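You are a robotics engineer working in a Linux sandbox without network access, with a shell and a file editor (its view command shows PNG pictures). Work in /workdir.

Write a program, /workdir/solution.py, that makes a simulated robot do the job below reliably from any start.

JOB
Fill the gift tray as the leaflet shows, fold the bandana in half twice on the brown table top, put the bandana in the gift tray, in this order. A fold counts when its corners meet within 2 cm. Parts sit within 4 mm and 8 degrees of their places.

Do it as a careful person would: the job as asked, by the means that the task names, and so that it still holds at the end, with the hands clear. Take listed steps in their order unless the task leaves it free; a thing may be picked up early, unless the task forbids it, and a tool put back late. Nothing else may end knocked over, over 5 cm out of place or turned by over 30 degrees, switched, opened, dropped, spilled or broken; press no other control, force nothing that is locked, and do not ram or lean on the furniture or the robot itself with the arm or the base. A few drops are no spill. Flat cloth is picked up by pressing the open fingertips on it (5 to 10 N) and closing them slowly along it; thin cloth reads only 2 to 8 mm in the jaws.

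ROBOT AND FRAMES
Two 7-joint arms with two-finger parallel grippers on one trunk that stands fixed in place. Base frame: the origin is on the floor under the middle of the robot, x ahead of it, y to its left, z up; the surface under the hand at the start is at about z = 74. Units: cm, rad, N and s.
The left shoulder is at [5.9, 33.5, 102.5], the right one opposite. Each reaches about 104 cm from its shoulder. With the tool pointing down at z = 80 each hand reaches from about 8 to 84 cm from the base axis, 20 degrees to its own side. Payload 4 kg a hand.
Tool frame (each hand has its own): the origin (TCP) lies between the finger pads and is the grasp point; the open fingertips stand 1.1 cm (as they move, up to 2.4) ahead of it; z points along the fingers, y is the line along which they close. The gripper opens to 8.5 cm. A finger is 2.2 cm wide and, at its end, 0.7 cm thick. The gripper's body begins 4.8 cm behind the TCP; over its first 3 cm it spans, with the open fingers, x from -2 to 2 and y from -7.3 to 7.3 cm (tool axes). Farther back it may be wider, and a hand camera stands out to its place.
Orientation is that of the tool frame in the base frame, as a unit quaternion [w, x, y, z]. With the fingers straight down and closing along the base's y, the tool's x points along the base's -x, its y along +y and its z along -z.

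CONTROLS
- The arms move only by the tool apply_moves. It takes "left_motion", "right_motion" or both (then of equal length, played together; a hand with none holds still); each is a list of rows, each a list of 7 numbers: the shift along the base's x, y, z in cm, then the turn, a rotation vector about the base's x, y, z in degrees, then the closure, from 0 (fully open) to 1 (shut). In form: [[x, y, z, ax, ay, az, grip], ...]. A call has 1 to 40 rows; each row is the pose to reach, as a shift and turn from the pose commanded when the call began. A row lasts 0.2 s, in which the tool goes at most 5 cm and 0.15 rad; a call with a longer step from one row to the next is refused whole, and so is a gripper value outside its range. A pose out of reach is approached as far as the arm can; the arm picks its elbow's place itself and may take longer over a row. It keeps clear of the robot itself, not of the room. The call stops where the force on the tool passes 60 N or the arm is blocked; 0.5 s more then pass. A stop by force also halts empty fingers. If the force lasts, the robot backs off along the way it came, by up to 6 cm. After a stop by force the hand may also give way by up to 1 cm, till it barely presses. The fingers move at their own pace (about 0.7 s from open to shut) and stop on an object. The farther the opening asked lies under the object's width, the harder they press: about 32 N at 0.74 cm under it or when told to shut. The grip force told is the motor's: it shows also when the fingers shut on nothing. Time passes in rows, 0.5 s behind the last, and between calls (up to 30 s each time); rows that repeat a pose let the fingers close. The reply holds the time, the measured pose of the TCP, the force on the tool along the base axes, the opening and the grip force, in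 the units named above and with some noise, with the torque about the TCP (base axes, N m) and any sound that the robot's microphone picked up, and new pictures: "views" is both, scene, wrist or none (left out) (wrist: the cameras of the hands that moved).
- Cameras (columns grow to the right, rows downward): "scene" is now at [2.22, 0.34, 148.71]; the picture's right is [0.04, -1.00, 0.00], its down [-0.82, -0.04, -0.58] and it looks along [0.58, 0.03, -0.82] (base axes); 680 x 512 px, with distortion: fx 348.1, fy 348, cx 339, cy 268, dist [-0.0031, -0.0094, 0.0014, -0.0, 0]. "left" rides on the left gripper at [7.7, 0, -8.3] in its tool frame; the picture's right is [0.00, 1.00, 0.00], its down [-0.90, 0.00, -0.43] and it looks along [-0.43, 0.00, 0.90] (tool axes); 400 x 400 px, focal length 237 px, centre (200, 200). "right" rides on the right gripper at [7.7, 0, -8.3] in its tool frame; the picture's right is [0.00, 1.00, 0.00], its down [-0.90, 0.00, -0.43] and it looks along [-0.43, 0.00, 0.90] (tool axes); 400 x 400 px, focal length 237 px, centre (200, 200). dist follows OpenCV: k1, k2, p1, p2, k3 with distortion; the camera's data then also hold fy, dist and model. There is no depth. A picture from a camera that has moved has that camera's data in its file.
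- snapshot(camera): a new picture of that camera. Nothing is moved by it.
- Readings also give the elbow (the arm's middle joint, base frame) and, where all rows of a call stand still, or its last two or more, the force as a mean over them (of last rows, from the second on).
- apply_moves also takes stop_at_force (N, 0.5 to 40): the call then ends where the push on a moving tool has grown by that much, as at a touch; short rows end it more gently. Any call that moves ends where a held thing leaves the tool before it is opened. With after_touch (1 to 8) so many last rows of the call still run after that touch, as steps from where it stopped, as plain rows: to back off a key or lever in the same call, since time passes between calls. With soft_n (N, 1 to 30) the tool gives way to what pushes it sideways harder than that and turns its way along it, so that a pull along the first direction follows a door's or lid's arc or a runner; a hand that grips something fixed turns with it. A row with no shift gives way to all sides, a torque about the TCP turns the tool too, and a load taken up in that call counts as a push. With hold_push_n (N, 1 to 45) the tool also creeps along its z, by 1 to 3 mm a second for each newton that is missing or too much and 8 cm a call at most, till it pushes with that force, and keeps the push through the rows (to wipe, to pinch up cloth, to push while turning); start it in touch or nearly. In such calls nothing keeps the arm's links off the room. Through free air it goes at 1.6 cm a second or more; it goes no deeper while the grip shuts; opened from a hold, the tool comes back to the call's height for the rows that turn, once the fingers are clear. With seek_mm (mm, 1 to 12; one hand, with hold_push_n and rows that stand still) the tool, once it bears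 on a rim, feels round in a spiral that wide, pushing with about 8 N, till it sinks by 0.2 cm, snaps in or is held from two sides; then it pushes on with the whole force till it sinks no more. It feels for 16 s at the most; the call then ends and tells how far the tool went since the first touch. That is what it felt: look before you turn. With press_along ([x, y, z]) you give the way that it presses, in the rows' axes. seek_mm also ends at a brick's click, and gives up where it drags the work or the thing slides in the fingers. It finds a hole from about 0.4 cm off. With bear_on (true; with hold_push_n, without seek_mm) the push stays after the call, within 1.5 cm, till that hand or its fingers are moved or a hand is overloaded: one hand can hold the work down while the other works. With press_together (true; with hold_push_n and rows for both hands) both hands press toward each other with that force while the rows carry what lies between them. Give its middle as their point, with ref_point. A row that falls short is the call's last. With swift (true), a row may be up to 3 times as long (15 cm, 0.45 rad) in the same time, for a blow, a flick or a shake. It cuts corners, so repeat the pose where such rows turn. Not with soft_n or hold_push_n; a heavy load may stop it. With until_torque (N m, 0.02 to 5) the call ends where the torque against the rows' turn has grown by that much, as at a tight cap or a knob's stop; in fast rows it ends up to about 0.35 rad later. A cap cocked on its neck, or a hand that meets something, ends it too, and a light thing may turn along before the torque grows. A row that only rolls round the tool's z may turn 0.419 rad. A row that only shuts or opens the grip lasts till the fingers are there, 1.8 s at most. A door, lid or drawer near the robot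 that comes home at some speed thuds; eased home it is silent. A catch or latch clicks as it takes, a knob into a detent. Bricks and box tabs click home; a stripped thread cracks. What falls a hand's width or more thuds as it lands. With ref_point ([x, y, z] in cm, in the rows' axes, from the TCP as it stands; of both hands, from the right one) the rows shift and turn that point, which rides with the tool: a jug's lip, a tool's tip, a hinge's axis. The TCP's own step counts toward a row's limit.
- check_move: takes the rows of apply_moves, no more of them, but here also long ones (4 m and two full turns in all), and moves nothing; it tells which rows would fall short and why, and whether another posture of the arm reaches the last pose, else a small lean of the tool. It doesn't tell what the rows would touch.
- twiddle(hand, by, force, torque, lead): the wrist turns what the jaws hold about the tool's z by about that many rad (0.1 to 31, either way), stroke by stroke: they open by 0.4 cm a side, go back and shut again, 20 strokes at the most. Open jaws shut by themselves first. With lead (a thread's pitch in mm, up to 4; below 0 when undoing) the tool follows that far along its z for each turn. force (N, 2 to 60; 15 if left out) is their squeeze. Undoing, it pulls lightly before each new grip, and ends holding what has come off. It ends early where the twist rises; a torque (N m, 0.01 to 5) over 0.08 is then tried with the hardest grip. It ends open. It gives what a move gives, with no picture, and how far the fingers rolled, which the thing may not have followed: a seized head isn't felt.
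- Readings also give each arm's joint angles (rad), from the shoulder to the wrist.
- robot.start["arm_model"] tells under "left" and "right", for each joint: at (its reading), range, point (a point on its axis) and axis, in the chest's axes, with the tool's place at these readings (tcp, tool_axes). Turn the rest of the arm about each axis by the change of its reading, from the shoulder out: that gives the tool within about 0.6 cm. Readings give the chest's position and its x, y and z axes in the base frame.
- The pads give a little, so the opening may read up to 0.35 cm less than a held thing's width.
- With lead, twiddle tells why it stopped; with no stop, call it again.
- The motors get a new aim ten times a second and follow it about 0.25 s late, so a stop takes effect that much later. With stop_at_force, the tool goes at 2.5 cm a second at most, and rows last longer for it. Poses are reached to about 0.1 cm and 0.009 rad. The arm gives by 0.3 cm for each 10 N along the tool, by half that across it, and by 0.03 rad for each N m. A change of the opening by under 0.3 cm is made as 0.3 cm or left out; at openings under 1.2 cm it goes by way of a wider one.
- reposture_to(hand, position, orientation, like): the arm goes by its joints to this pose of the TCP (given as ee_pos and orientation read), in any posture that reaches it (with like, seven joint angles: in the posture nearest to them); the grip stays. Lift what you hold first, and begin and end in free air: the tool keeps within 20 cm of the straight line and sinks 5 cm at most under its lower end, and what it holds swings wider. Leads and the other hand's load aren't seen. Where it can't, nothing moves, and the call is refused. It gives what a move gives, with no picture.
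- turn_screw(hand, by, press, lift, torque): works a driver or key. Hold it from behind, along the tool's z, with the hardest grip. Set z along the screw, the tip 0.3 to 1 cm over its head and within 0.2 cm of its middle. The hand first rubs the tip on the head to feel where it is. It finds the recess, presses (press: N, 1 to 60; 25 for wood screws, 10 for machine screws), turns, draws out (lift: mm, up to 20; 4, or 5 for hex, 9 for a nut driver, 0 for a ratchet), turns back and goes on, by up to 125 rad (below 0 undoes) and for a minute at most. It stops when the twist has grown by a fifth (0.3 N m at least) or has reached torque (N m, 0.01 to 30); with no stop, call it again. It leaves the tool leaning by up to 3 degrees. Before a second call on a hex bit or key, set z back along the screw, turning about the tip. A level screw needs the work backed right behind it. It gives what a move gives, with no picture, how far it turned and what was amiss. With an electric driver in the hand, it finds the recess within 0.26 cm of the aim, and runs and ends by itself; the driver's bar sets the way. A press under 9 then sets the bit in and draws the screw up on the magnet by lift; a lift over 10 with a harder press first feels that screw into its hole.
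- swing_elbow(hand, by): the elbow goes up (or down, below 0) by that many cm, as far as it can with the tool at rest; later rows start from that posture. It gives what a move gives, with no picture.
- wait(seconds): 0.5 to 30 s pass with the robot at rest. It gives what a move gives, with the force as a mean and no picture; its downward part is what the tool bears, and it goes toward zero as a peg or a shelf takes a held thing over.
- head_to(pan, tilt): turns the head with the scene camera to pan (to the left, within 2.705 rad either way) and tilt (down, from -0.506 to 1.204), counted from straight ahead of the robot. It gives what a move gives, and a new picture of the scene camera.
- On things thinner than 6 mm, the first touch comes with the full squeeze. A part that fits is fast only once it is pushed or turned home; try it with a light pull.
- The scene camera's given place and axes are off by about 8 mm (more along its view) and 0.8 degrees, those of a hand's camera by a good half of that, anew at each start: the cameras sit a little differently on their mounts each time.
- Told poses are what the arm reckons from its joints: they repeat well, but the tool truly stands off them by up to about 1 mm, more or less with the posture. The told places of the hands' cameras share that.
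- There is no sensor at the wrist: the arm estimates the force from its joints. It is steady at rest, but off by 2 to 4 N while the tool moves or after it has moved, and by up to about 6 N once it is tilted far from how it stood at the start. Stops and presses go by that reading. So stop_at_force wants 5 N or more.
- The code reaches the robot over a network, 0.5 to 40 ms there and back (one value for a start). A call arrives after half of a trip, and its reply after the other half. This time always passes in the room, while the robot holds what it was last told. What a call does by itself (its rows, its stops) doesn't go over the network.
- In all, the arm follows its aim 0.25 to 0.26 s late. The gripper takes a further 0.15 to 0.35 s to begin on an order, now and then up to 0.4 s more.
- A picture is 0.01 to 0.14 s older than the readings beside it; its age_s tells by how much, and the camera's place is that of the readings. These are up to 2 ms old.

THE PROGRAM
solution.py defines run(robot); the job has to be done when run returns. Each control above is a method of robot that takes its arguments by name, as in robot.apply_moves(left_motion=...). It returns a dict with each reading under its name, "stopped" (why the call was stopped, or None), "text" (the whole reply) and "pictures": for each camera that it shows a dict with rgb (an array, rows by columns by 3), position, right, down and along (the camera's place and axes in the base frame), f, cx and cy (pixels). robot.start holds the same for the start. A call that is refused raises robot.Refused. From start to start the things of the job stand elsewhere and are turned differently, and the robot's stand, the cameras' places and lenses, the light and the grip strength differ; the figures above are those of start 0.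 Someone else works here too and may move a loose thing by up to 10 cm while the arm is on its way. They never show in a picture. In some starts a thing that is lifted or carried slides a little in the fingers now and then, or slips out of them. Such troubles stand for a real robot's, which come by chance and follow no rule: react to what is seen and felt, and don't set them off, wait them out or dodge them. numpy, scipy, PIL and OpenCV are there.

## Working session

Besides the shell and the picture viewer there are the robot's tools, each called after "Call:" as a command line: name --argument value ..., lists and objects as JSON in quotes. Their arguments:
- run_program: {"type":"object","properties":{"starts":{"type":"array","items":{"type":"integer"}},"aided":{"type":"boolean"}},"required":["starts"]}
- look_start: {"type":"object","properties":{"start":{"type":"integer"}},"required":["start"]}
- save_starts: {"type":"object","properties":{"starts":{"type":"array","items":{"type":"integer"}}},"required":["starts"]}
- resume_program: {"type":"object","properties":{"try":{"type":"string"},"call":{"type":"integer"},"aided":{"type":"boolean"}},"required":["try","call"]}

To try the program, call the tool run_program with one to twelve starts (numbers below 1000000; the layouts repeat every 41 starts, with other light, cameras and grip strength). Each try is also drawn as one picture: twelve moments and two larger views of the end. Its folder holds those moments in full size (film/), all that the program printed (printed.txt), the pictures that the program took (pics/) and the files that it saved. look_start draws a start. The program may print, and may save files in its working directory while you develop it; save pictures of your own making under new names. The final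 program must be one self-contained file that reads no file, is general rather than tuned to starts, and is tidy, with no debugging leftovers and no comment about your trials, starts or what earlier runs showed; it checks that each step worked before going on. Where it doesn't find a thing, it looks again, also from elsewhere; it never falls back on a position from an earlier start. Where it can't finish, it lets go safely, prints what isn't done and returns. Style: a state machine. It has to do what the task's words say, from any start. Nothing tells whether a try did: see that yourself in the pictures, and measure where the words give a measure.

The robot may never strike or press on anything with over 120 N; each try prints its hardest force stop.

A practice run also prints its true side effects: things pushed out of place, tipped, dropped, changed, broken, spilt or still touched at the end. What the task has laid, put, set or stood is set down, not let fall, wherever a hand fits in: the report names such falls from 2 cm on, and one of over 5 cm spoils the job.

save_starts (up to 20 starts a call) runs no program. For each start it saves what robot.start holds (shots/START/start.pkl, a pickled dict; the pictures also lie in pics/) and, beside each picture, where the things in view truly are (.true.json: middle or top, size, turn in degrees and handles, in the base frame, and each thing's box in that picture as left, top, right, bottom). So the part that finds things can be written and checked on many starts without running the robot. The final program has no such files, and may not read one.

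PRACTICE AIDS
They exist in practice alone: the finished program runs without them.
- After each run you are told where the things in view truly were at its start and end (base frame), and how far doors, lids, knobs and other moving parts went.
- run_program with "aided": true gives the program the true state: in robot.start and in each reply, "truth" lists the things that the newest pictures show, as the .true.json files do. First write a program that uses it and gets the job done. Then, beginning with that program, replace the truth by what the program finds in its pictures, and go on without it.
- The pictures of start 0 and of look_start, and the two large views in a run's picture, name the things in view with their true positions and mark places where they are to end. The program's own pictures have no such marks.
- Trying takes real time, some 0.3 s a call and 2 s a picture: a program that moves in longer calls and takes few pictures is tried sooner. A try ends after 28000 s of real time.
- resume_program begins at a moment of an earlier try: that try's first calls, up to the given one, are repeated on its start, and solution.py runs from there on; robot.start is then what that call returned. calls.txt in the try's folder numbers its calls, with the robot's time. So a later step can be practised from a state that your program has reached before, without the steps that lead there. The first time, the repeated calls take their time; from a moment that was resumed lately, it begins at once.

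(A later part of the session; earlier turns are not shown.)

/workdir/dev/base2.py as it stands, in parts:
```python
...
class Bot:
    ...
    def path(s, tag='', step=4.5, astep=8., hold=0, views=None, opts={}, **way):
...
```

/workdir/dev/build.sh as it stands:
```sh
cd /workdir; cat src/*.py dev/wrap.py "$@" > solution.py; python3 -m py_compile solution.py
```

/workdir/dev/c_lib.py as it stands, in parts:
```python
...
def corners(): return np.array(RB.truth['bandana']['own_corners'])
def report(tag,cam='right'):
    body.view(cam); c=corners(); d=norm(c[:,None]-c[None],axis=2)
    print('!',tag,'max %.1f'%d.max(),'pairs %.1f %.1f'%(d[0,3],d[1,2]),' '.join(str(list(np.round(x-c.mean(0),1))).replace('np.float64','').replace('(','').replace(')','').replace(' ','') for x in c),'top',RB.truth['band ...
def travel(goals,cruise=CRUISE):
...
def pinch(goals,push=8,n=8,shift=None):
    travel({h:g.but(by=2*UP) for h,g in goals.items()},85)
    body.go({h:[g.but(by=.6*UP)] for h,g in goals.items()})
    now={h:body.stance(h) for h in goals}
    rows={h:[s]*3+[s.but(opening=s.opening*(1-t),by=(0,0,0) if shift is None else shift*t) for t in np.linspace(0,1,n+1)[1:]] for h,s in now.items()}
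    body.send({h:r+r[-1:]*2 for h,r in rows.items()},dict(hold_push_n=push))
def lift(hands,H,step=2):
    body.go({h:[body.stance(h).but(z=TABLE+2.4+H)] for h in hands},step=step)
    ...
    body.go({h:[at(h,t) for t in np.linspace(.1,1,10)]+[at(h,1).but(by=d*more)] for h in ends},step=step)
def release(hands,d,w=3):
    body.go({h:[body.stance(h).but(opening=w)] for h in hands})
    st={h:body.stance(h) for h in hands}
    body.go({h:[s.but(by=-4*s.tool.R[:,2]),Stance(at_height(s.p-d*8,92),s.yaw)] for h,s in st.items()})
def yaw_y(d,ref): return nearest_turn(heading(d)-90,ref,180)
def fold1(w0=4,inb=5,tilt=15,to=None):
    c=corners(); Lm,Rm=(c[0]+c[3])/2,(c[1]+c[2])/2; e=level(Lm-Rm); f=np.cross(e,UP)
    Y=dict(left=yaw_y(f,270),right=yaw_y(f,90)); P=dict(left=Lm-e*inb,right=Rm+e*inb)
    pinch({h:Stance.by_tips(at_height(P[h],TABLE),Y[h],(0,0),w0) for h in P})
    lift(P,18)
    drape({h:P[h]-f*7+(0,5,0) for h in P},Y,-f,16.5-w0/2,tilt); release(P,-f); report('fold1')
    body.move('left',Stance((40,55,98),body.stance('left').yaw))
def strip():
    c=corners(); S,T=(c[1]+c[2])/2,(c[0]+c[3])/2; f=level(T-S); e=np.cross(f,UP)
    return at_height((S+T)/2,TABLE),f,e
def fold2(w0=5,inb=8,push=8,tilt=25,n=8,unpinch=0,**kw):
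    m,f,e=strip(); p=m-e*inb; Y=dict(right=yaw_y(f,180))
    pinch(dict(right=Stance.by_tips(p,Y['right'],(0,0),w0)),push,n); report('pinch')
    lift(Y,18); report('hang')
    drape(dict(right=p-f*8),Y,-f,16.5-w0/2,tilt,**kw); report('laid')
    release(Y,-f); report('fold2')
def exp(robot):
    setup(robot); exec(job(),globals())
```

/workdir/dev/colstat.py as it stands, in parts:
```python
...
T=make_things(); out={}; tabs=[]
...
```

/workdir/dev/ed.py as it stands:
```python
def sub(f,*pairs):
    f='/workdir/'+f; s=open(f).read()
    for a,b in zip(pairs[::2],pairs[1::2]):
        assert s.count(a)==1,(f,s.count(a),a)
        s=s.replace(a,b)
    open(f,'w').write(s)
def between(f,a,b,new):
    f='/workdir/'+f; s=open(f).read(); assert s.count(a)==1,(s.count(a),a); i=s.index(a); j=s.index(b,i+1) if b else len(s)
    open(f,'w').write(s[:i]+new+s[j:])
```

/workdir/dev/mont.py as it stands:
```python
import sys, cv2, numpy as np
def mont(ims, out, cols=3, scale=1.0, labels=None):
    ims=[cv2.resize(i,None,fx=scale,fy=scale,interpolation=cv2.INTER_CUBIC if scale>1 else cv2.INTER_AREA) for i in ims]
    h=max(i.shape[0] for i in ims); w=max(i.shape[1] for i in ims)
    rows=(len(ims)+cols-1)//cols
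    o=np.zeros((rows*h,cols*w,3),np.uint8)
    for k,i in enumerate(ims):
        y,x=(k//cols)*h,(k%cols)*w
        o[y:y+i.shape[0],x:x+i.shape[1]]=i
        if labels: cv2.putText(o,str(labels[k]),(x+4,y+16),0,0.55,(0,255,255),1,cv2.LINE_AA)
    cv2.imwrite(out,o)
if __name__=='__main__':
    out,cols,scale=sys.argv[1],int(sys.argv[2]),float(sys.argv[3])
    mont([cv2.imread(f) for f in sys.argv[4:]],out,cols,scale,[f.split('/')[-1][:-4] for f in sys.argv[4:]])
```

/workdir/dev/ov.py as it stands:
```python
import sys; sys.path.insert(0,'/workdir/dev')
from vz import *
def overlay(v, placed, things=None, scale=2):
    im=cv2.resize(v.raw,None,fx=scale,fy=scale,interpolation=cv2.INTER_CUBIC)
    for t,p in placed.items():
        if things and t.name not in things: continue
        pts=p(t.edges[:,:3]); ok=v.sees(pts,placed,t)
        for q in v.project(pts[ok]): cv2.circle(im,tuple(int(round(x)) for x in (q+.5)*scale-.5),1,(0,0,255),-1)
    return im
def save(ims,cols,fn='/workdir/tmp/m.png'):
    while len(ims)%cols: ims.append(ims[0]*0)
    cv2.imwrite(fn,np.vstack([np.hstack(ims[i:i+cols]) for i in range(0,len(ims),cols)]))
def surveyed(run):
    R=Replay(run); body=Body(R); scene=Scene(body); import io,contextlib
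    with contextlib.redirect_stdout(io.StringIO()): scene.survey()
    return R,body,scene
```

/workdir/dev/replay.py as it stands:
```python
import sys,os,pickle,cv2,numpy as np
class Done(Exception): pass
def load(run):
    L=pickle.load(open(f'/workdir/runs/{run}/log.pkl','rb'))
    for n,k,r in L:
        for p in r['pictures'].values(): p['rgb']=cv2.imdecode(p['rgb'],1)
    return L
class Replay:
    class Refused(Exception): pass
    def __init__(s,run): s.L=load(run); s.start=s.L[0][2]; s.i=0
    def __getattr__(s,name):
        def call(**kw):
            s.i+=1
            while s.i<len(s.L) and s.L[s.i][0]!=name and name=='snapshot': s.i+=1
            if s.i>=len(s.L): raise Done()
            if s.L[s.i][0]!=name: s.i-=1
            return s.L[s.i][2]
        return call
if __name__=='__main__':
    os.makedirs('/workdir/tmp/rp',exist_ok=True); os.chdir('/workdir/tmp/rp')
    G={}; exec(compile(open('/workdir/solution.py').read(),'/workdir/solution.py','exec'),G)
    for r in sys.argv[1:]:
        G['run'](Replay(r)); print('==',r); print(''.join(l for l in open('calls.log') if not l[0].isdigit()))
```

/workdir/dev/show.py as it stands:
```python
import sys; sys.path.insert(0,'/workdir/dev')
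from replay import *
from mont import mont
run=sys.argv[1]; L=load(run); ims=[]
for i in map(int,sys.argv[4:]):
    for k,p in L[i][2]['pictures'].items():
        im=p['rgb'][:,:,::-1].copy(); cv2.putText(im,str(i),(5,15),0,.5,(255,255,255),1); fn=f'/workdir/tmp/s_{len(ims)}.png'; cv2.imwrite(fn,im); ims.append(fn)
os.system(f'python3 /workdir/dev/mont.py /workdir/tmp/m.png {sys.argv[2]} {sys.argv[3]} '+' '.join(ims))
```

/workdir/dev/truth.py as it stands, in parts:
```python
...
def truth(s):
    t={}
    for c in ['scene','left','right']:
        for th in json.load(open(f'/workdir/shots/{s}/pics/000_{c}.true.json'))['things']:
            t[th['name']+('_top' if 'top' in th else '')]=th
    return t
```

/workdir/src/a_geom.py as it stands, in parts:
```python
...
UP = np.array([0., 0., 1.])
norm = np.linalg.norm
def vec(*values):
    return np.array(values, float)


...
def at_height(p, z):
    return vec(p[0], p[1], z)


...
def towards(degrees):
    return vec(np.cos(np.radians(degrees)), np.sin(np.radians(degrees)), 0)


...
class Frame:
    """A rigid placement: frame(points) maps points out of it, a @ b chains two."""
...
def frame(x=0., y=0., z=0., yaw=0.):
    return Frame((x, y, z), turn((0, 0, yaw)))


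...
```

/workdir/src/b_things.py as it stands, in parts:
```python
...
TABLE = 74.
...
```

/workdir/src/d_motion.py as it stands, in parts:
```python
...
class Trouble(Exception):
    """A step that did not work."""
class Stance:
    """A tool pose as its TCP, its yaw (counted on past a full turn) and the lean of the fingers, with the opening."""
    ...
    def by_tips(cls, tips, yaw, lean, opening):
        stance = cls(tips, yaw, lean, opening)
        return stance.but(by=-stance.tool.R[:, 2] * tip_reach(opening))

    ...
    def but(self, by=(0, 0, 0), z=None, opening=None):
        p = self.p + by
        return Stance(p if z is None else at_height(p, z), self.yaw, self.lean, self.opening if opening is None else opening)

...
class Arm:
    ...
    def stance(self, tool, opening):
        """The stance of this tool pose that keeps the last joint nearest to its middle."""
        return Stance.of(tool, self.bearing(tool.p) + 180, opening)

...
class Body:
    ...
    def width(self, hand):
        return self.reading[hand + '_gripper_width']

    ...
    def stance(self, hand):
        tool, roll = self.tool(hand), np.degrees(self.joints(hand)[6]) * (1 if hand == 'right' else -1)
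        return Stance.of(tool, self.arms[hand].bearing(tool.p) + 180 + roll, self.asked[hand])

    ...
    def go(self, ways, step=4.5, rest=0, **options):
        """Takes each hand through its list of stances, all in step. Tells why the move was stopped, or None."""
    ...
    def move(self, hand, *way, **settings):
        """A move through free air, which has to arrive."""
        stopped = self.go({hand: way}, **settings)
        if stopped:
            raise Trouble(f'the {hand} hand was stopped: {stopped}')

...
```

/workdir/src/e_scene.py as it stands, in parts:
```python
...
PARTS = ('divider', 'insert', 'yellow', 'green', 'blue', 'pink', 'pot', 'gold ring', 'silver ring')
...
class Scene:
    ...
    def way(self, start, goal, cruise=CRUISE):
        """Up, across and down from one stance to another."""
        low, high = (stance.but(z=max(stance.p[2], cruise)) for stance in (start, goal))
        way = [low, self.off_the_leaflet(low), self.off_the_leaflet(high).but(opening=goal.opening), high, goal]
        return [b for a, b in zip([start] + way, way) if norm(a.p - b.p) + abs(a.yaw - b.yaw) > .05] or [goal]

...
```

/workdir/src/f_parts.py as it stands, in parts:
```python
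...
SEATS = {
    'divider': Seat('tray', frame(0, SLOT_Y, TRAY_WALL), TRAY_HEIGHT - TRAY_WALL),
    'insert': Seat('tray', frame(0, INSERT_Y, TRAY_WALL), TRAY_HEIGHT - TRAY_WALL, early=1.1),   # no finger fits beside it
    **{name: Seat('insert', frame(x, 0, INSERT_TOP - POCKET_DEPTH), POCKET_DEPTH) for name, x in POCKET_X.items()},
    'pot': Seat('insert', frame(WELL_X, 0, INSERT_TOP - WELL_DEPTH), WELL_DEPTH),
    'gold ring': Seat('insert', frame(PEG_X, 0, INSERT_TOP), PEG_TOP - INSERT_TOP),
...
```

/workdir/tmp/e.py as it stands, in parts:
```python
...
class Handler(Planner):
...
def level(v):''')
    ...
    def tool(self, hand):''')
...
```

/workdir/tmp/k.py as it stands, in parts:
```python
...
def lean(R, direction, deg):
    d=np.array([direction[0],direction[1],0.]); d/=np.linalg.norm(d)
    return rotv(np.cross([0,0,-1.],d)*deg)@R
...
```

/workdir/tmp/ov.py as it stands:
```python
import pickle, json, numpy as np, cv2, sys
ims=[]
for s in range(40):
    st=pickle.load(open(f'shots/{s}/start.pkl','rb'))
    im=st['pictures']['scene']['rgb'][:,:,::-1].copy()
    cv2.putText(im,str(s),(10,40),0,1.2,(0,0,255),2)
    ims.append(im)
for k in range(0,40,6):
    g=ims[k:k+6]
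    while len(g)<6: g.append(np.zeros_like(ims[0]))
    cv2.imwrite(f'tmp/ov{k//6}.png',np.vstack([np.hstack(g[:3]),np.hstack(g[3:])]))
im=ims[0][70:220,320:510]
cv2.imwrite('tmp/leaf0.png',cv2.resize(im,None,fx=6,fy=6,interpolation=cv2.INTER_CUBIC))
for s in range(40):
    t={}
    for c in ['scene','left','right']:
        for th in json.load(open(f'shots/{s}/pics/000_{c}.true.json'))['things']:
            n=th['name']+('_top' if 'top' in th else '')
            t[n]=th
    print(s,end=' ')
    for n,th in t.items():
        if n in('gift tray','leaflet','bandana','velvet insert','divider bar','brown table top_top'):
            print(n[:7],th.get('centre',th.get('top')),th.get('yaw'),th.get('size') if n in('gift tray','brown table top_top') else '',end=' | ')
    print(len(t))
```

View /workdir/tmp/m.png

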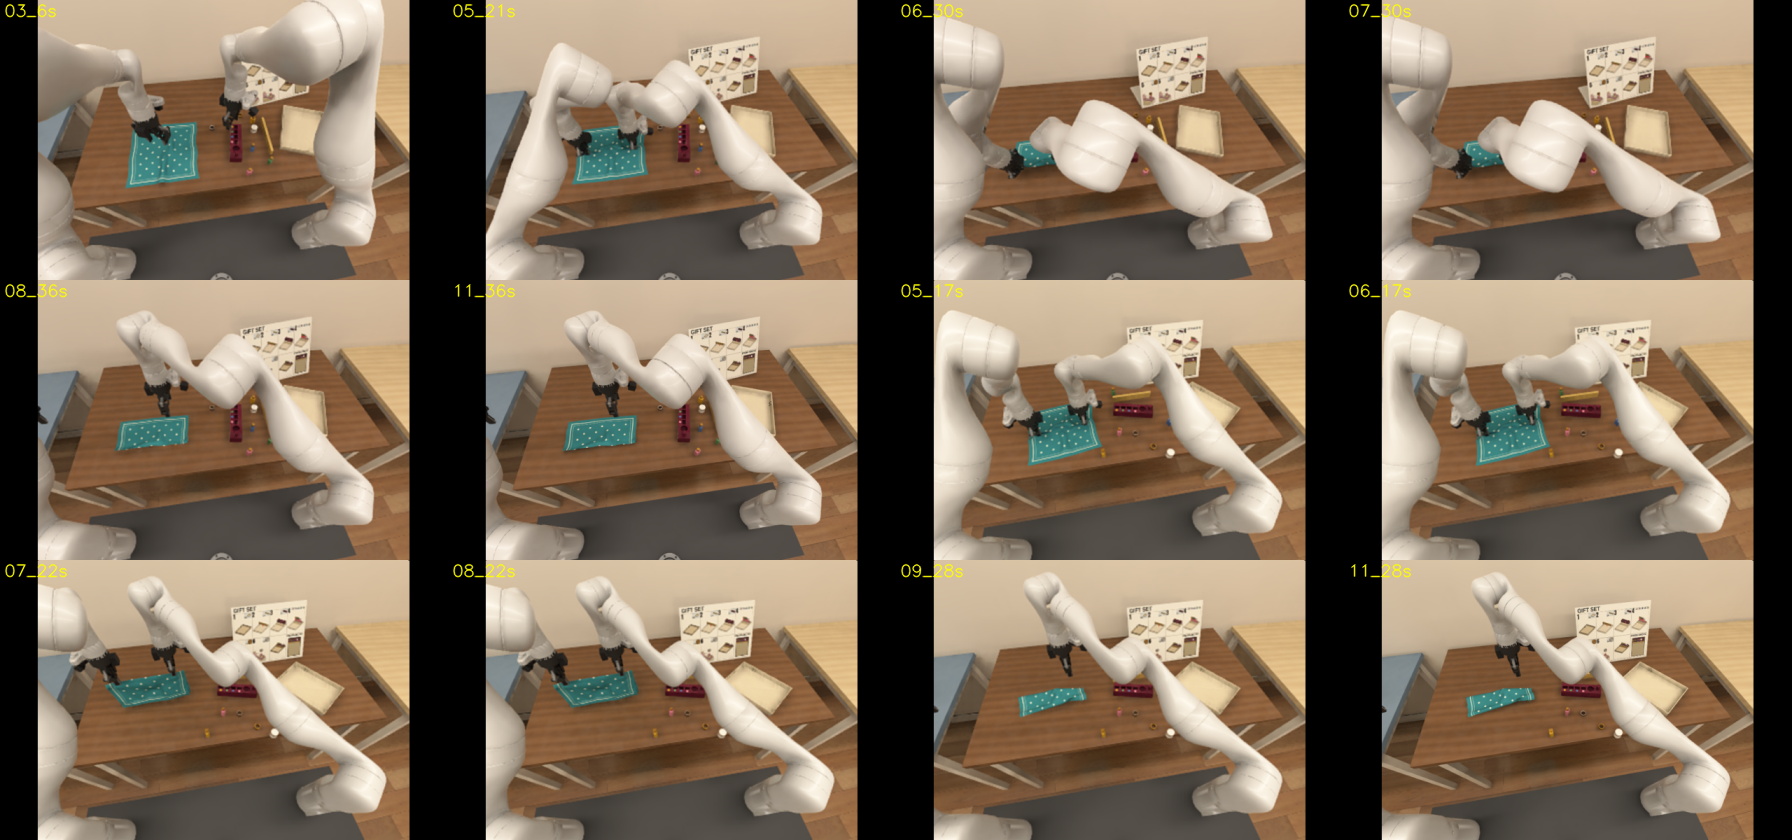

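```bash
cd /workdir && for s in 2 3 9 17 25; do tail -n 2 runs/017_start$s/calls.txt | cut -c1-150; done; head -5 runs/017_start3/calls.txt | cut -c1-200
cat > dev/state.py <<'E'
import sys; sys.path.insert(0,'/workdir/dev')
from ov import *
for run in sys.argv[1:]:
    R,body,scene=surveyed(run); T={}
    for n,k,r in R.L:
        for t in r.get('truth',[]):
            if 'top' not in t: T[t['name']]=t
    st=dict(cams={n:(c.mount,c.calibrated,c.brown) for n,c in body.cameras.items()},leaflet=(scene.placed[scene.leaflet].p,scene.placed[scene.leaflet].R),truth=T,table=scene.table,cloth=scene.cloth_outline)
    pickle.dump(st,open('/workdir/tmp/state_%s.pkl'%run.split('start')[1],'wb')); print(run,T['gift tray'],T['bandana']['own_corners'])
E
cat dev/vz.py; python3 dev/state.py 017_start{2,3,9,17,25}
```

```text
176 284.4 s snapshot
177 288.9 s apply_moves
198 334.0 s snapshot
199 336.2 s apply_moves
165 266.2 s snapshot
166 269.9 s apply_moves
185 306.2 s snapshot
186 309.6 s apply_moves
196 315.9 s snapshot
197 319.9 s apply_moves
1 5.2 s apply_moves
2 7.8 s apply_moves
3 11.6 s apply_moves
4 12.7 s head_to
5 12.8 s snapshot
import sys; sys.path.insert(0,'/workdir/dev')
from replay import *
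from mont import mont
exec(open('/workdir/solution.py').read())
CC=dict(brown=(30,60,100),gold=(0,200,255),green=(0,200,0),teal=(180,180,0),blue=(255,60,0),red=(60,0,200),pale=(255,255,255),black=(50,50,50))
def classes(v):
    im=np.full(v.rgb.shape,(128,0,128),np.uint8)
    for k,c in CC.items(): im[v.colour[k]]=c
    return im
def views(run,cam='right',camera=None):
    camera=camera or Camera(); out=[]
    for i,(n,k,r) in enumerate(load(run)):
        if n=='snapshot' and cam in r['pictures']:
            if cam=='scene': v=View(r['pictures'][cam],camera)
            else:
                r={**last,**r}; w,x,y,z=r[cam+'_orientation']; v=View(r['pictures'][cam],camera,Frame(r[cam+'_ee_pos'],Rotation.from_quat([x,y,z,w]).as_matrix()),r[cam+'_gripper_width'])
            v.i=i; v.raw=r['pictures'][cam]['rgb'][:,:,::-1].copy(); v.truth=r.get('truth'); out.append(v)
        elif 'left_ee_pos' in r: last=r
    return out
017_start2 {'name': 'gift tray', 'centre': [58.0, -38.0, 75.5], 'size': [21.8, 28.4, 3.0], 'yaw': 36.0, 'tilt': 0, 'foot_top_z': [74.0, 77.0]} [[40.9, 42.9, 74.2], [52.7, 13.5, 74.1], [83.3, 24.7, 74.3], [71.4, 55.6, 74.1]]
017_start3 {'name': 'gift tray', 'centre': [53.5, -55.5, 75.5], 'size': [21.8, 28.4, 3.0], 'yaw': 113.0, 'tilt': 0, 'foot_top_z': [74.0, 77.0]} [[33.7, 28.6, 74.2], [41.2, -2.3, 74.1], [73.1, 4.5, 74.3], [65.8, 36.7, 74.1]]
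017_start9 {'name': 'gift tray', 'centre': [51.1, -41.8, 75.5], 'size': [21.8, 28.4, 3.0], 'yaw': 80.0, 'tilt': 0, 'foot_top_z': [74.0, 77.0]} [[33.1, 32.6, 74.2], [44.1, 2.8, 74.1], [74.9, 13.1, 74.3], [64.1, 44.3, 74.1]]
017_start17 {'name': 'gift tray', 'centre': [53.3, -54.9, 75.5], 'size': [21.8, 28.4, 3.0], 'yaw': -92.0, 'tilt': 0, 'foot_top_z': [74.0, 77.0]} [[44.3, 26.8, 74.2], [48.5, -4.7, 74.1], [80.9, -1.3, 74.3], [77.1, 31.5, 74.1]]
017_start25 {'name': 'gift tray', 'centre': [57.4, -51.0, 75.5], 'size': [21.8, 28.4, 3.0], 'yaw': -75.0, 'tilt': 0, 'foot_top_z': [74.0, 77.0]} [[52.3, 33.4, 74.2], [55.4, 1.8, 74.1], [87.9, 4.1, 74.3], [85.2, 37.0, 74.1]]
```

```bash
cd /workdir && python3 - <<'E'
import sys; sys.path.insert(0,'dev')
from ed import *
between('dev/c_lib.py','def lift(','def release(','''def state(s):
    st=pickle.load(open(f'/workdir/tmp/state_{s}.pkl','rb'))
    for n,(m,c,b) in st['cams'].items(): k=body.cameras[n]; k.mount,k.calibrated,k.brown=m,c,b
    scene.placed[scene.leaflet]=Frame(*st['leaflet']); t=st['truth']['gift tray']; scene.placed[scene.tray]=frame(*t['centre'][:2],TABLE,t['yaw']); scene.table=st['table']
    for n in PARTS: h=scene.things[SEATS[n].host]; scene.placed[scene.things[n]]=scene.placed[h]@SEATS[n].pose; scene.hosts[scene.things[n]]=h
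    if 'bandana' not in RB.truth: RB.truth['bandana']=st['truth']['bandana']
def must(r):
    if r: raise Trouble(r)
def lift(hands,H,step=2,lean=(0,0),by=(0,0,0)):
    must(body.go({h:[Stance.by_tips(at_height(body.stance(h).p+by,TABLE+H),body.stance(h).yaw,lean,0)] for h in hands},step=step))
def drape(ends,yaws,d,hang,tilt=(10,25),brush=8,floor=TABLE,zend=.9,more=0,lean=vec(0,0,0),step=1.5,extra=.5):
    rest=hang-2-zend; way=[(rest+extra+brush,hang+1,0),(rest+extra,hang-2,0),(0,zend,1),(-more,zend,1)]
    def at(h,k): b,z,t=way[k]; return Stance.by_tips(at_height(ends[h]-d*(more+b),floor+z),yaws[h],lean-d*(tilt[0]+t*(tilt[1]-tilt[0])),0)
    must(body.go({h:[at(h,0)] for h in ends},step=2,rest=3))
    must(body.go({h:[at(h,k) for k in range(1,4)] for h in ends},step=step))
''')
between('dev/c_lib.py','def fold1(','def strip(','''def fold1(to,w0=4,inb=5,yaw=0,**kw):
    c=corners(); Lm,Rm=(c[0]+c[3])/2,(c[1]+c[2])/2; e=level(Lm-Rm); f=np.cross(e,UP)
    Y=dict(left=yaw_y(f,270),right=yaw_y(f,90)); P=dict(left=Lm-e*inb,right=Rm+e*inb); half=norm(P['left']-P['right'])/2
    pinch({h:Stance.by_tips(at_height(P[h],TABLE),Y[h],(0,0),w0) for h in P})
    lift(P,17,lean=vec(15,0)); f=towards(yaw); e=towards(yaw+90)
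    drape(dict(left=vec(*to,0)+e*half,right=vec(*to,0)-e*half),dict(left=270+yaw,right=90+yaw),-f,15.2,**kw); release(P,-f); report('fold1')
    body.move('left',Stance((40,55,98),body.stance('left').yaw))
''')
between('dev/c_lib.py','def fold2(','def exp(','''def fold2(w0=5,inb=8,push=8,n=8,sign=1,**kw):
    m,f,e=strip(); p=m-e*inb; Y=dict(right=yaw_y(f,180))
    pinch(dict(right=Stance.by_tips(p,Y['right'],(0,0),w0)),push,n); report('pinch')
    lift(Y,17); report('hang')
    drape(dict(right=p-f*sign*16),Y,-f*sign,17.2-w0/2,**kw); report('laid')
    release(Y,-f*sign); report('fold2')
''')
E
sh dev/build.sh dev/c_lib.py; printf 'state(3);fold1((42,8))\nstate(17);fold1((50,8))\n' > tmp/queue.txt
```

```text
(no output)
```

Call:
resume_program --try "017_start3" --call 199 --aided true

```text
start 3: the program ran to its end; ended at 370 s after 10 calls; force stops 0; side effects: none; picture: runs/019_start3/film.png
truly, at the start (base frame, cm): gift tray middle [53.8, -55.0, 75.5], turned 113.0 degrees; divider bar middle [66.0, -17.8, 75.8], turned -89.0 degrees; velvet insert middle [73.2, -14.7, 77.3], turned 86.0 degrees; yellow miniature middle [43.3, -34.6, 76.5], turned -137.0 degrees; green miniature middle [50.1, -20.1, 76.5], turned -103.0 degrees; blue miniature middle [50.8, -27.3, 76.5], turned -113.0 degrees; pink miniature middle [54.1, -16.8, 76.5], turned 137.0 degrees; hand cream pot middle [56.7, -23.3, 75.6], turned 67.0 degrees; gold scarf ring middle [56.0, -31.5, 74.7], turned -102.0 degrees; silver scarf ring middle [60.9, -17.7, 74.7], turned 17.0 degrees; bandana middle [53.4, 17.0, 74.2], its own corners [[33.7, 28.6, 74.2], [41.2, -2.3, 74.1], [73.1, 4.5, 74.3], [65.8, 36.7, 74.1]], 94% lying open; brown table top top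 [70.5, -13.0, 74.0], turned -90.0 degrees; gift tray top [57.3, -53.5, 74.4], turned 113.0 degrees
truly, at the end (base frame, cm): gift tray middle [53.5, -55.5, 75.5], turned 113.0 degrees; divider bar middle [47.3, -58.1, 76.2], turned -67.0 degrees; velvet insert middle [43.5, -59.6, 77.7], turned 113.0 degrees; green miniature middle [45.4, -64.3, 79.1], turned 112.0 degrees; blue miniature middle [44.3, -61.5, 79.1], turned 113.0 degrees; pink miniature middle [43.1, -58.5, 79.1], turned 113.0 degrees; hand cream pot middle [41.6, -55.2, 78.2], turned 121.0 degrees; gold scarf ring middle [40.3, -51.9, 78.9], turned -102.0 degrees; bandana middle [49.4, 8.1, 74.3], its own corners [[57.0, 24.9, 74.1], [57.0, -8.4, 74.2], [57.1, -9.0, 74.5], [57.5, 24.5, 74.3]], 49% lying open; brown table top top [70.5, -13.0, 74.0], turned -90.0 degrees; gift tray top [57.0, -54.0, 74.4], turned 113.0 degrees
ok
! job state(3);fold1((42,8))
! fold1 max 33.9 pairs 0.7 0.7 [-0.1,16.9,-0.2] [-0.1,-16.4,-0.1] [-0.0,-17.0,0.2] [0.4,16.5,0.0] top 75.9 w 8.53
```

```bash
cat /workdir/tmp/queue.txt
```

```text
state(17);fold1((50,8))
```

```bash
cd /workdir; tail -n 3 runs/019_start3/calls.txt; head -n 2 runs/019_start3/calls.txt; cut -c1-250 runs/019_start3/calls.log; printf 'state(3);fold2()\n' > tmp/queue.txt
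```

```text
207 366.7 s apply_moves
208 366.7 s snapshot
209 369.9 s apply_moves
1 5.2 s apply_moves
2 7.8 s apply_moves
! job state(3);fold1((42,8))
1 apply t342.0 r6  l[22] [50.81 27.81 78.29] F[-1.0, 0.2, -0.1] w3.93 g0.1 q[ 0.8  0.8 -1.2] r[22] [56.11  5.93 78.24] F[-0.8, 1.4, 0.2] w4.0 g0.1 q[ 0.1  1.1 -1.9] 
2 apply t342.7 r7  l[1] [50.89 27.78 76.88] F[-0.8, 0.1, 1.7] w3.93 g0.0 q[ 0.7  0.8 -1.2] r[1] [55.96  6.07 76.99] F[-1.2, 0.8, 0.4] w4.0 g0.1 q[ 0.1  1.  -1.9] 
3 apply t352.1 r33 hold_push_n=8 l[13] [50.97 27.73 76.51] F[-1.6, 0.8, 7.2] w0.23 g9.4 q[ 0.7  0.8 -1.2] r[13] [56.03  6.19 76.55] F[-2.8, 0.4, 8.3] w0.23 g4.8 q[ 0.1  1.  -1.9] 
4 apply t354.4 r42  l[9] [50.27 27.79 93.02] F[-1.5, -0.3, -1.1] w0.23 g8.9 q[ 1.   0.7 -1.4] r[9] [55.36  5.98 92.91] F[-0.4, 0.9, 0.2] w0.23 g4.4 q[ 0.3  1.  -2. ] 
5 apply t357.3 r52  l[11] [62.4  19.24 92.6 ] F[-1.0, 0.9, -0.1] w0.23 g8.9 q[ 0.9  1.1 -1.4] r[11] [62.36 -3.19 92.59] F[-1.4, 1.6, 1.4] w0.23 g3.7 q[ 0.3  1.1 -2. ] 
6 apply t361.8 r74  l[20] [41.02 19.18 77.1 ] F[-1.8, -0.1, -1.1] w0.23 g9.3 q[-0.2 -0.5 -1.3] r[20] [41.   -3.19 77.08] F[-0.9, 0.6, -0.8] w0.23 g4.6 q[ 0.5  0.1 -2.4] 
7 apply t363.2 r78  l[1] [41.02 19.18 77.1 ] F[-1.8, -0.2, -1.0] w3.04 g0.2 q[-0.2 -0.5 -1.3] r[1] [41.   -3.19 77.08] F[-0.8, 0.8, -0.9] w3.04 g0.1 q[ 0.5  0.1 -2.4] 
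8 apply t366.7 r82  l[6] [48.95 19.14 92.03] F[-0.2, -0.7, 0.1] w8.53 g0.2 q[ 0.8  1.1 -1.4] r[6] [48.96 -3.11 91.95] F[-1.0, 0.5, 0.7] w8.53 g0.1 q[ 0.2  1.1 -2.1] 
9 snaps t0.0 r83 camera=right 
! fold1 max 33.9 pairs 0.7 0.7 [-0.1,16.9,-0.2] [-0.1,-16.4,-0.1] [-0.0,-17.0,0.2] [0.4,16.5,0.0] top 75.9 w 8.53
10 apply t369.9 r86  l[9] [40.06 55.01 97.96] F[-0.3, 0.6, 0.5] w8.53 g0.1 q[ 0.9  1.2 -0.6] 
```

Call:
resume_program --try "019_start3" --call 209 --aided true

```text
start 3: the program ran to its end; ended at 397 s after 12 calls; force stops 0; side effects: none; picture: runs/020_start3/film.png
truly, at the start (base frame, cm): gift tray middle [53.8, -55.0, 75.5], turned 113.0 degrees; divider bar middle [66.0, -17.8, 75.8], turned -89.0 degrees; velvet insert middle [73.2, -14.7, 77.3], turned 86.0 degrees; yellow miniature middle [43.3, -34.6, 76.5], turned -137.0 degrees; green miniature middle [50.1, -20.1, 76.5], turned -103.0 degrees; blue miniature middle [50.8, -27.3, 76.5], turned -113.0 degrees; pink miniature middle [54.1, -16.8, 76.5], turned 137.0 degrees; hand cream pot middle [56.7, -23.3, 75.6], turned 67.0 degrees; gold scarf ring middle [56.0, -31.5, 74.7], turned -102.0 degrees; silver scarf ring middle [60.9, -17.7, 74.7], turned 17.0 degrees; bandana middle [53.4, 17.0, 74.2], its own corners [[33.7, 28.6, 74.2], [41.2, -2.3, 74.1], [73.1, 4.5, 74.3], [65.8, 36.7, 74.1]], 94% lying open; brown table top top [70.5, -13.0, 74.0], turned -90.0 degrees; gift tray top [57.3, -53.5, 74.4], turned 113.0 degrees
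truly, at the end (base frame, cm): gift tray middle [53.5, -55.5, 75.5], turned 113.0 degrees; divider bar middle [47.3, -58.1, 76.2], turned -67.0 degrees; velvet insert middle [43.5, -59.6, 77.7], turned 113.0 degrees; bandana middle [49.1, -1.3, 74.5], its own corners [[55.8, 8.3, 74.1], [54.5, 6.5, 74.1], [58.3, 5.5, 74.1], [56.3, 6.8, 74.7]], 27% lying open; brown table top top [70.5, -13.0, 74.0], turned -90.0 degrees; gift tray top [57.0, -54.0, 74.4], turned 113.0 degrees
ok
! job state(3);fold2()
! pinch max 30.6 pairs 1.0 0.4 [-0.4,15.4,-0.2] [0.2,-14.8,-0.1] [0.3,-15.2,0.2] [-0.0,14.6,0.0] top 78.4 w 0.44
! hang max 7.5 pairs 1.8 4.3 [-1.1,2.7,-1.0] [-0.5,-1.2,-1.0] [2.2,-3.6,1.4] [-0.4,2.2,0.6] top 92.2 w 0.29
! laid max 3.9 pairs 1.6 3.9 [-0.4,1.5,-0.2] [-1.7,-0.3,-0.2] [2.1,-1.3,-0.2] [-0.1,0.0,0.5] top 77.6 w 0.29
! fold2 max 3.9 pairs 1.7 3.9 [-0.4,1.5,-0.2] [-1.7,-0.3,-0.2] [2.1,-1.3,-0.2] [0.1,0.0,0.5] top 77.0 w 8.53
```

```bash
cd /workdir; cut -c1-200 runs/020_start3/calls.log | grep -v '^!'; python3 dev/show.py 020_start3 4 1.1 4 6 9 12
```

```text
1 apply t374.4 r6  r[15] [49.22  8.05 78.18] F[-1.7, 1.1, -0.2] w4.97 g0.1 q[-0.1  1.  -0.9] 
2 apply t375.2 r8  r[1] [49.08  8.01 76.8 ] F[-0.8, 0.3, 1.4] w4.97 g0.0 q[-0.1  0.9 -0.9] 
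3 apply t384.7 r40 hold_push_n=8 r[13] [49.23  8.19 76.6 ] F[-0.3, 1.1, 8.9] w0.44 g5.4 q[-0.1  0.9 -0.9] 
4 snaps t0.0 r41 camera=right 
5 apply t387.3 r52  r[9] [49.08  8.01 92.9 ] F[-1.1, 1.0, -1.0] w0.29 g37.6 q[-0.2  1.3 -0.8] 
6 snaps t0.0 r53 camera=right 
7 apply t389.7 r65  r[5] [49.17 11.95 92.  ] F[-0.6, 0.7, 0.0] w0.29 g37.6 q[-0.2  1.1 -0.8] 
8 apply t394.0 r90  r[19] [49.01 -8.95 77.18] F[0.3, 0.1, 1.7] w0.29 g38.3 q[-0.5  0.4 -0.1] 
9 snaps t0.0 r91 camera=right 
10 apply t395.4 r98  r[1] [49.03 -8.93 77.07] F[-0.4, -0.5, 0.4] w2.99 g0.1 q[-0.5  0.4 -0.1] 
11 apply t397.3 r104  r[6] [49.15 -1.   92.08] F[-0.4, 0.4, 0.5] w8.53 g0.0 q[-0.2  1.1 -0.7] 
12 snaps t0.0 r104 camera=right 
```

View /workdir/tmp/m.png

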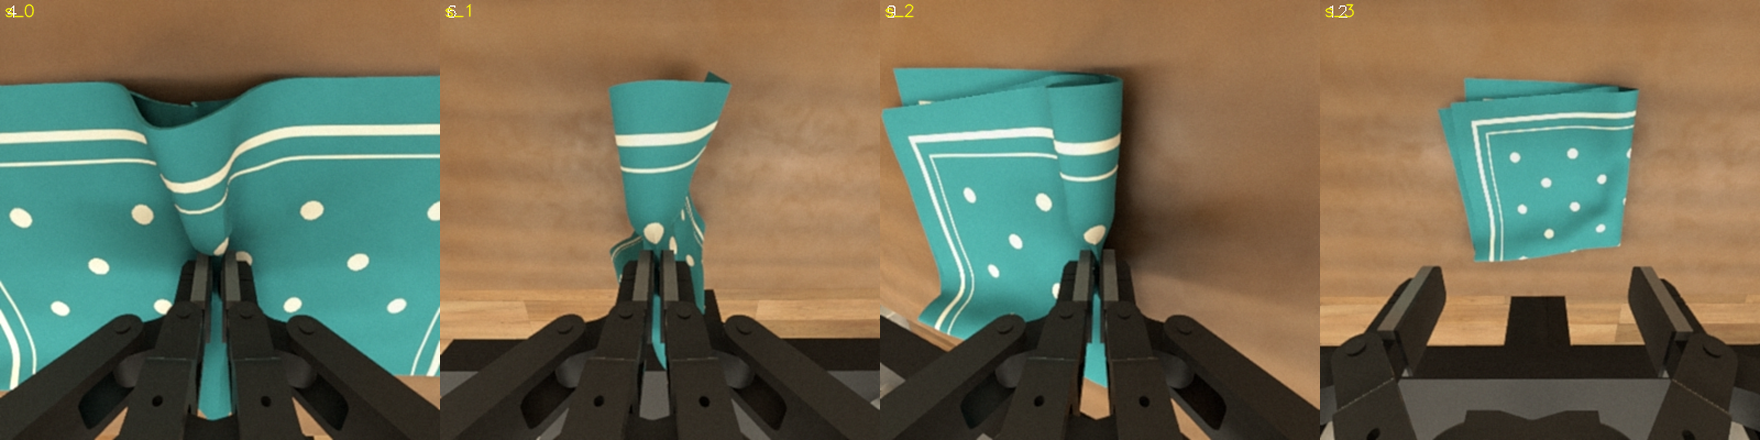

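```bash
cd /workdir && python3 - <<'E'
import sys; sys.path.insert(0,'dev')
from ed import *
sub('dev/c_lib.py','def exp(','''def fold2b(w0=6,a=2.5,b=13,push=8,n=8,sign=1,sp=10,**kw):
    m,f,e=strip(); Y=dict(left=yaw_y(f,180),right=yaw_y(f,360)); P=dict(left=m-e*a,right=m-e*b); LN=dict(left=-e*sp,right=e*sp)
    body.move('right',Stance(at_height(P['right']-f*12-e*3,92),Y['right']))
    pinch({h:Stance.by_tips(P[h]+UP*1.1*np.sin(np.radians(sp)),Y[h],LN[h],w0) for h in P},push,n); report('pinch')
    must(body.go({h:[body.stance(h).but(z=TABLE+2.4+16)] for h in P},step=2)); report('hang')
    drape({h:P[h]-f*sign*16 for h in P},Y,-f*sign,17.2-w0/2,lean=LN,**kw); report('laid')
    must(body.go({h:[body.stance(h).but(opening=3)] for h in P}))
    must(body.go({h:[body.stance(h).but(by=-6*body.tool(h).R[:,2]),body.stance(h).but(by=-14*body.tool(h).R[:,2])] for h in P})); report('fold2')
    body.move('left',Stance((45,45,98),body.stance('left').yaw))
def exp(''',"yaws[h],lean-d*","yaws[h],(lean[h] if isinstance(lean,dict) else lean)-d*","'w',body.width('right'))","'w',body.width('left'),body.width('right'))")
E
sh dev/build.sh dev/c_lib.py; printf 'state(3);fold2(w0=7.5)\nstate(3);fold2b(tilt=(0,15))\n' > tmp/queue.txt
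```

```text
(no output)
```

Call:
resume_program --try "019_start3" --call 209 --aided true

```text
start 3: the program ran to its end; ended at 394 s after 12 calls; force stops 0; side effects: none; picture: runs/021_start3/film.png
truly, at the start (base frame, cm): gift tray middle [53.8, -55.0, 75.5], turned 113.0 degrees; divider bar middle [66.0, -17.8, 75.8], turned -89.0 degrees; velvet insert middle [73.2, -14.7, 77.3], turned 86.0 degrees; yellow miniature middle [43.3, -34.6, 76.5], turned -137.0 degrees; green miniature middle [50.1, -20.1, 76.5], turned -103.0 degrees; blue miniature middle [50.8, -27.3, 76.5], turned -113.0 degrees; pink miniature middle [54.1, -16.8, 76.5], turned 137.0 degrees; hand cream pot middle [56.7, -23.3, 75.6], turned 67.0 degrees; gold scarf ring middle [56.0, -31.5, 74.7], turned -102.0 degrees; silver scarf ring middle [60.9, -17.7, 74.7], turned 17.0 degrees; bandana middle [53.4, 17.0, 74.2], its own corners [[33.7, 28.6, 74.2], [41.2, -2.3, 74.1], [73.1, 4.5, 74.3], [65.8, 36.7, 74.1]], 94% lying open; brown table top top [70.5, -13.0, 74.0], turned -90.0 degrees; gift tray top [57.3, -53.5, 74.4], turned 113.0 degrees
truly, at the end (base frame, cm): gift tray middle [53.5, -55.5, 75.5], turned 113.0 degrees; divider bar middle [47.3, -58.1, 76.2], turned -67.0 degrees; velvet insert middle [43.5, -59.6, 77.7], turned 113.0 degrees; bandana middle [49.1, -2.3, 74.7], its own corners [[55.9, 7.0, 74.1], [56.5, 6.3, 74.1], [58.1, 4.6, 74.1], [52.8, 6.6, 74.7]], 26% lying open; brown table top top [70.5, -13.0, 74.0], turned -90.0 degrees; gift tray top [57.0, -54.0, 74.4], turned 113.0 degrees
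ok
! job state(3);fold2(w0=7.5)
! pinch max 28.5 pairs 1.8 0.4 [-0.6,14.6,-0.2] [0.3,-13.6,-0.1] [0.3,-13.9,0.2] [-0.2,12.9,0.0] top 79.5 w 8.53 0.36
! hang max 6.7 pairs 2.1 2.2 [-1.2,1.4,-0.9] [0.8,-1.5,-0.4] [1.8,-3.0,0.8] [-1.3,2.9,0.5] top 93.4 w 8.53 0.36
! laid max 6.5 pairs 4.2 2.3 [0.3,1.0,-0.2] [0.9,0.3,-0.2] [2.5,-1.4,-0.2] [-3.8,0.2,0.5] top 77.8 w 8.53 0.36
! fold2 max 5.7 pairs 3.2 2.3 [0.1,0.9,-0.2] [0.7,0.2,-0.2] [2.3,-1.5,-0.2] [-3.0,0.5,0.5] top 77.1 w 8.53 8.48
```

Call:
resume_program --try "019_start3" --call 209 --aided true

```text
start 3: the program ran to its end; ended at 406 s after 13 calls; force stops 0; side effects: bandana is still touched; picture: runs/022_start3/film.png
truly, at the start (base frame, cm): gift tray middle [53.8, -55.0, 75.5], turned 113.0 degrees; divider bar middle [66.0, -17.8, 75.8], turned -89.0 degrees; velvet insert middle [73.2, -14.7, 77.3], turned 86.0 degrees; yellow miniature middle [43.3, -34.6, 76.5], turned -137.0 degrees; green miniature middle [50.1, -20.1, 76.5], turned -103.0 degrees; blue miniature middle [50.8, -27.3, 76.5], turned -113.0 degrees; pink miniature middle [54.1, -16.8, 76.5], turned 137.0 degrees; hand cream pot middle [56.7, -23.3, 75.6], turned 67.0 degrees; gold scarf ring middle [56.0, -31.5, 74.7], turned -102.0 degrees; silver scarf ring middle [60.9, -17.7, 74.7], turned 17.0 degrees; bandana middle [53.4, 17.0, 74.2], its own corners [[33.7, 28.6, 74.2], [41.2, -2.3, 74.1], [73.1, 4.5, 74.3], [65.8, 36.7, 74.1]], 94% lying open; brown table top top [70.5, -13.0, 74.0], turned -90.0 degrees; gift tray top [57.3, -53.5, 74.4], turned 113.0 degrees
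truly, at the end (base frame, cm): gift tray middle [53.5, -55.5, 75.5], turned 113.0 degrees; divider bar middle [47.3, -58.1, 76.2], turned -67.0 degrees; velvet insert middle [43.5, -59.6, 77.7], turned 113.0 degrees; green miniature middle [45.4, -64.3, 79.1], turned 112.0 degrees; blue miniature middle [44.3, -61.5, 79.1], turned 113.0 degrees; pink miniature middle [43.1, -58.5, 79.1], turned 113.0 degrees; hand cream pot middle [41.6, -55.2, 78.2], turned 121.0 degrees; gold scarf ring middle [40.3, -51.9, 78.9], turned -102.0 degrees; silver scarf ring middle [40.3, -52.0, 80.4], turned 15.0 degrees; bandana middle [49.6, -2.5, 74.7], its own corners [[57.9, 6.5, 74.1], [55.6, 5.7, 74.1], [57.2, 3.9, 74.1], [58.3, 5.9, 74.2]], 26% lying open; gift tray top [57.0, -54.0, 74.4], turned 113.0 degrees
<run_path>.Trouble: the arm fell short
! job state(3);fold2b(tilt=(0,15))
! pinch max 28.6 pairs 1.3 0.4 [0.0,14.5,-0.2] [-0.6,-13.9,-0.0] [-0.4,-14.1,0.2] [0.8,13.5,-0.0] top 77.3 w 0.6 0.36
! hang max 7.0 pairs 2.5 3.3 [0.7,0.9,-0.2] [-1.1,-0.3,-0.8] [-0.8,-3.5,-0.2] [1.3,3.0,1.1] top 92.3 w 0.36 0.36
! laid max 2.6 pairs 0.7 2.4 [0.7,0.8,-0.0] [-1.6,0.3,-0.0] [-0.0,-1.5,-0.0] [1.0,0.2,0.1] top 77.7 w 0.36 0.36
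```

```bash
cd /workdir; cut -c1-240 runs/022_start3/calls.log | grep  '^[0-9]'; python3 dev/show.py 022_start3 3 1 6 8 11; cp tmp/m.png tmp/m1.png; python3 dev/mont.py tmp/m.png 3 0.9 tmp/s_0.png tmp/s_1.png tmp/s_2.png runs/022_start3/film/{05,08,11}*; ls runs/022_start3/film
```

```text
1 apply t374.6 r4  r[20] [44.29 -3.62 91.95] F[-0.9, 1.2, 0.6] w8.53 g0.1 q[-0.5  1.1  0.3] 
2 apply t378.8 r7  r[14] [41.07 -3.88 92.12] F[0.4, 0.1, -0.1] w8.53 g0.0 q[-1.   1.1  1.9] 
3 apply t382.8 r11  l[15] [54.92  7.96 78.06] F[-0.4, 0.5, 0.6] w5.93 g0.0 q[ 0.3  1.1 -0.2] r[15] [43.88  8.05 78.1 ] F[-1.9, 1.0, 0.8] w5.93 g0.0 q[-0.7  0.9  1.5] 
4 apply t384.3 r15  l[1] [54.92  8.08 76.7 ] F[0.4, 0.6, 1.2] w5.93 g0.0 q[ 0.3  1.1 -0.2] r[1] [43.84  8.13 76.62] F[-0.7, 1.0, 1.0] w5.93 g0.0 q[-0.7  0.9  1.5] 
5 apply t394.5 r57 hold_push_n=8 l[13] [54.93  8.06 76.71] F[-0.9, 0.2, 8.3] w0.6 g5.2 q[ 0.3  1.1 -0.2] r[13] [44.08  8.17 76.72] F[0.0, 1.3, 8.2] w0.36 g13.8 q[-0.7  0.9  1.5] 
6 snaps t0.0 r59 camera=right 
7 apply t396.7 r72  l[8] [54.82  8.06 91.97] F[-0.2, -0.1, 0.2] w0.36 g38.0 q[ 0.1  1.4 -0.4] r[8] [43.92  8.04 91.89] F[0.9, 0.6, -0.4] w0.36 g14.2 q[-0.9  1.2  1.7] 
8 snaps t0.0 r73 camera=right 
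9 apply t398.3 r80  l[5] [55.07 11.87 91.53] F[-3.7, 0.1, -0.4] w0.36 g38.4 q[ 0.1  1.4 -0.3] r[5] [43.89 11.89 91.55] F[2.2, -1.2, -0.4] w0.36 g13.6 q[-0.8  1.2  1.7] 
10 apply t402.8 r107  l[19] [54.94 -8.62 77.5 ] F[-4.7, 0.4, 3.5] w0.36 g37.8 q[ 0.2  1.9 -0.7] r[19] [43.8  -8.47 77.45] F[5.3, 1.4, 2.3] w0.36 g13.9 q[-0.6  0.3  1.4] 
11 snaps t0.0 r108 camera=right 
12 apply t404.9 r117  l[1] [54.92 -8.59 77.59] F[0.9, 0.3, -1.1] w3.04 g0.0 q[ 0.2  1.9 -0.7] r[1] [43.96 -8.43 77.56] F[-0.6, 2.5, 0.3] w3.04 g0.0 q[-0.6  0.3  1.4] 
13 apply t406.0 r121  l[4] [54.98 -8.64 77.98] F[0.1, 0.5, 0.6] w3.04 g0.1 q[ 0.2  1.9 -0.7] r[4] [42.83 -9.3  80.08] F[-0.4, 0.8, -0.5] w3.04 g0.1 q[-0.7  0.3  1.6] 
00_367s.png
01_367s.png
02_367s.png
03_394s.png
04_394s.png
05_394s.png
06_394s.png
07_394s.png
08_394s.png
09_406s.png
10_406s.png
11_406s.png
```

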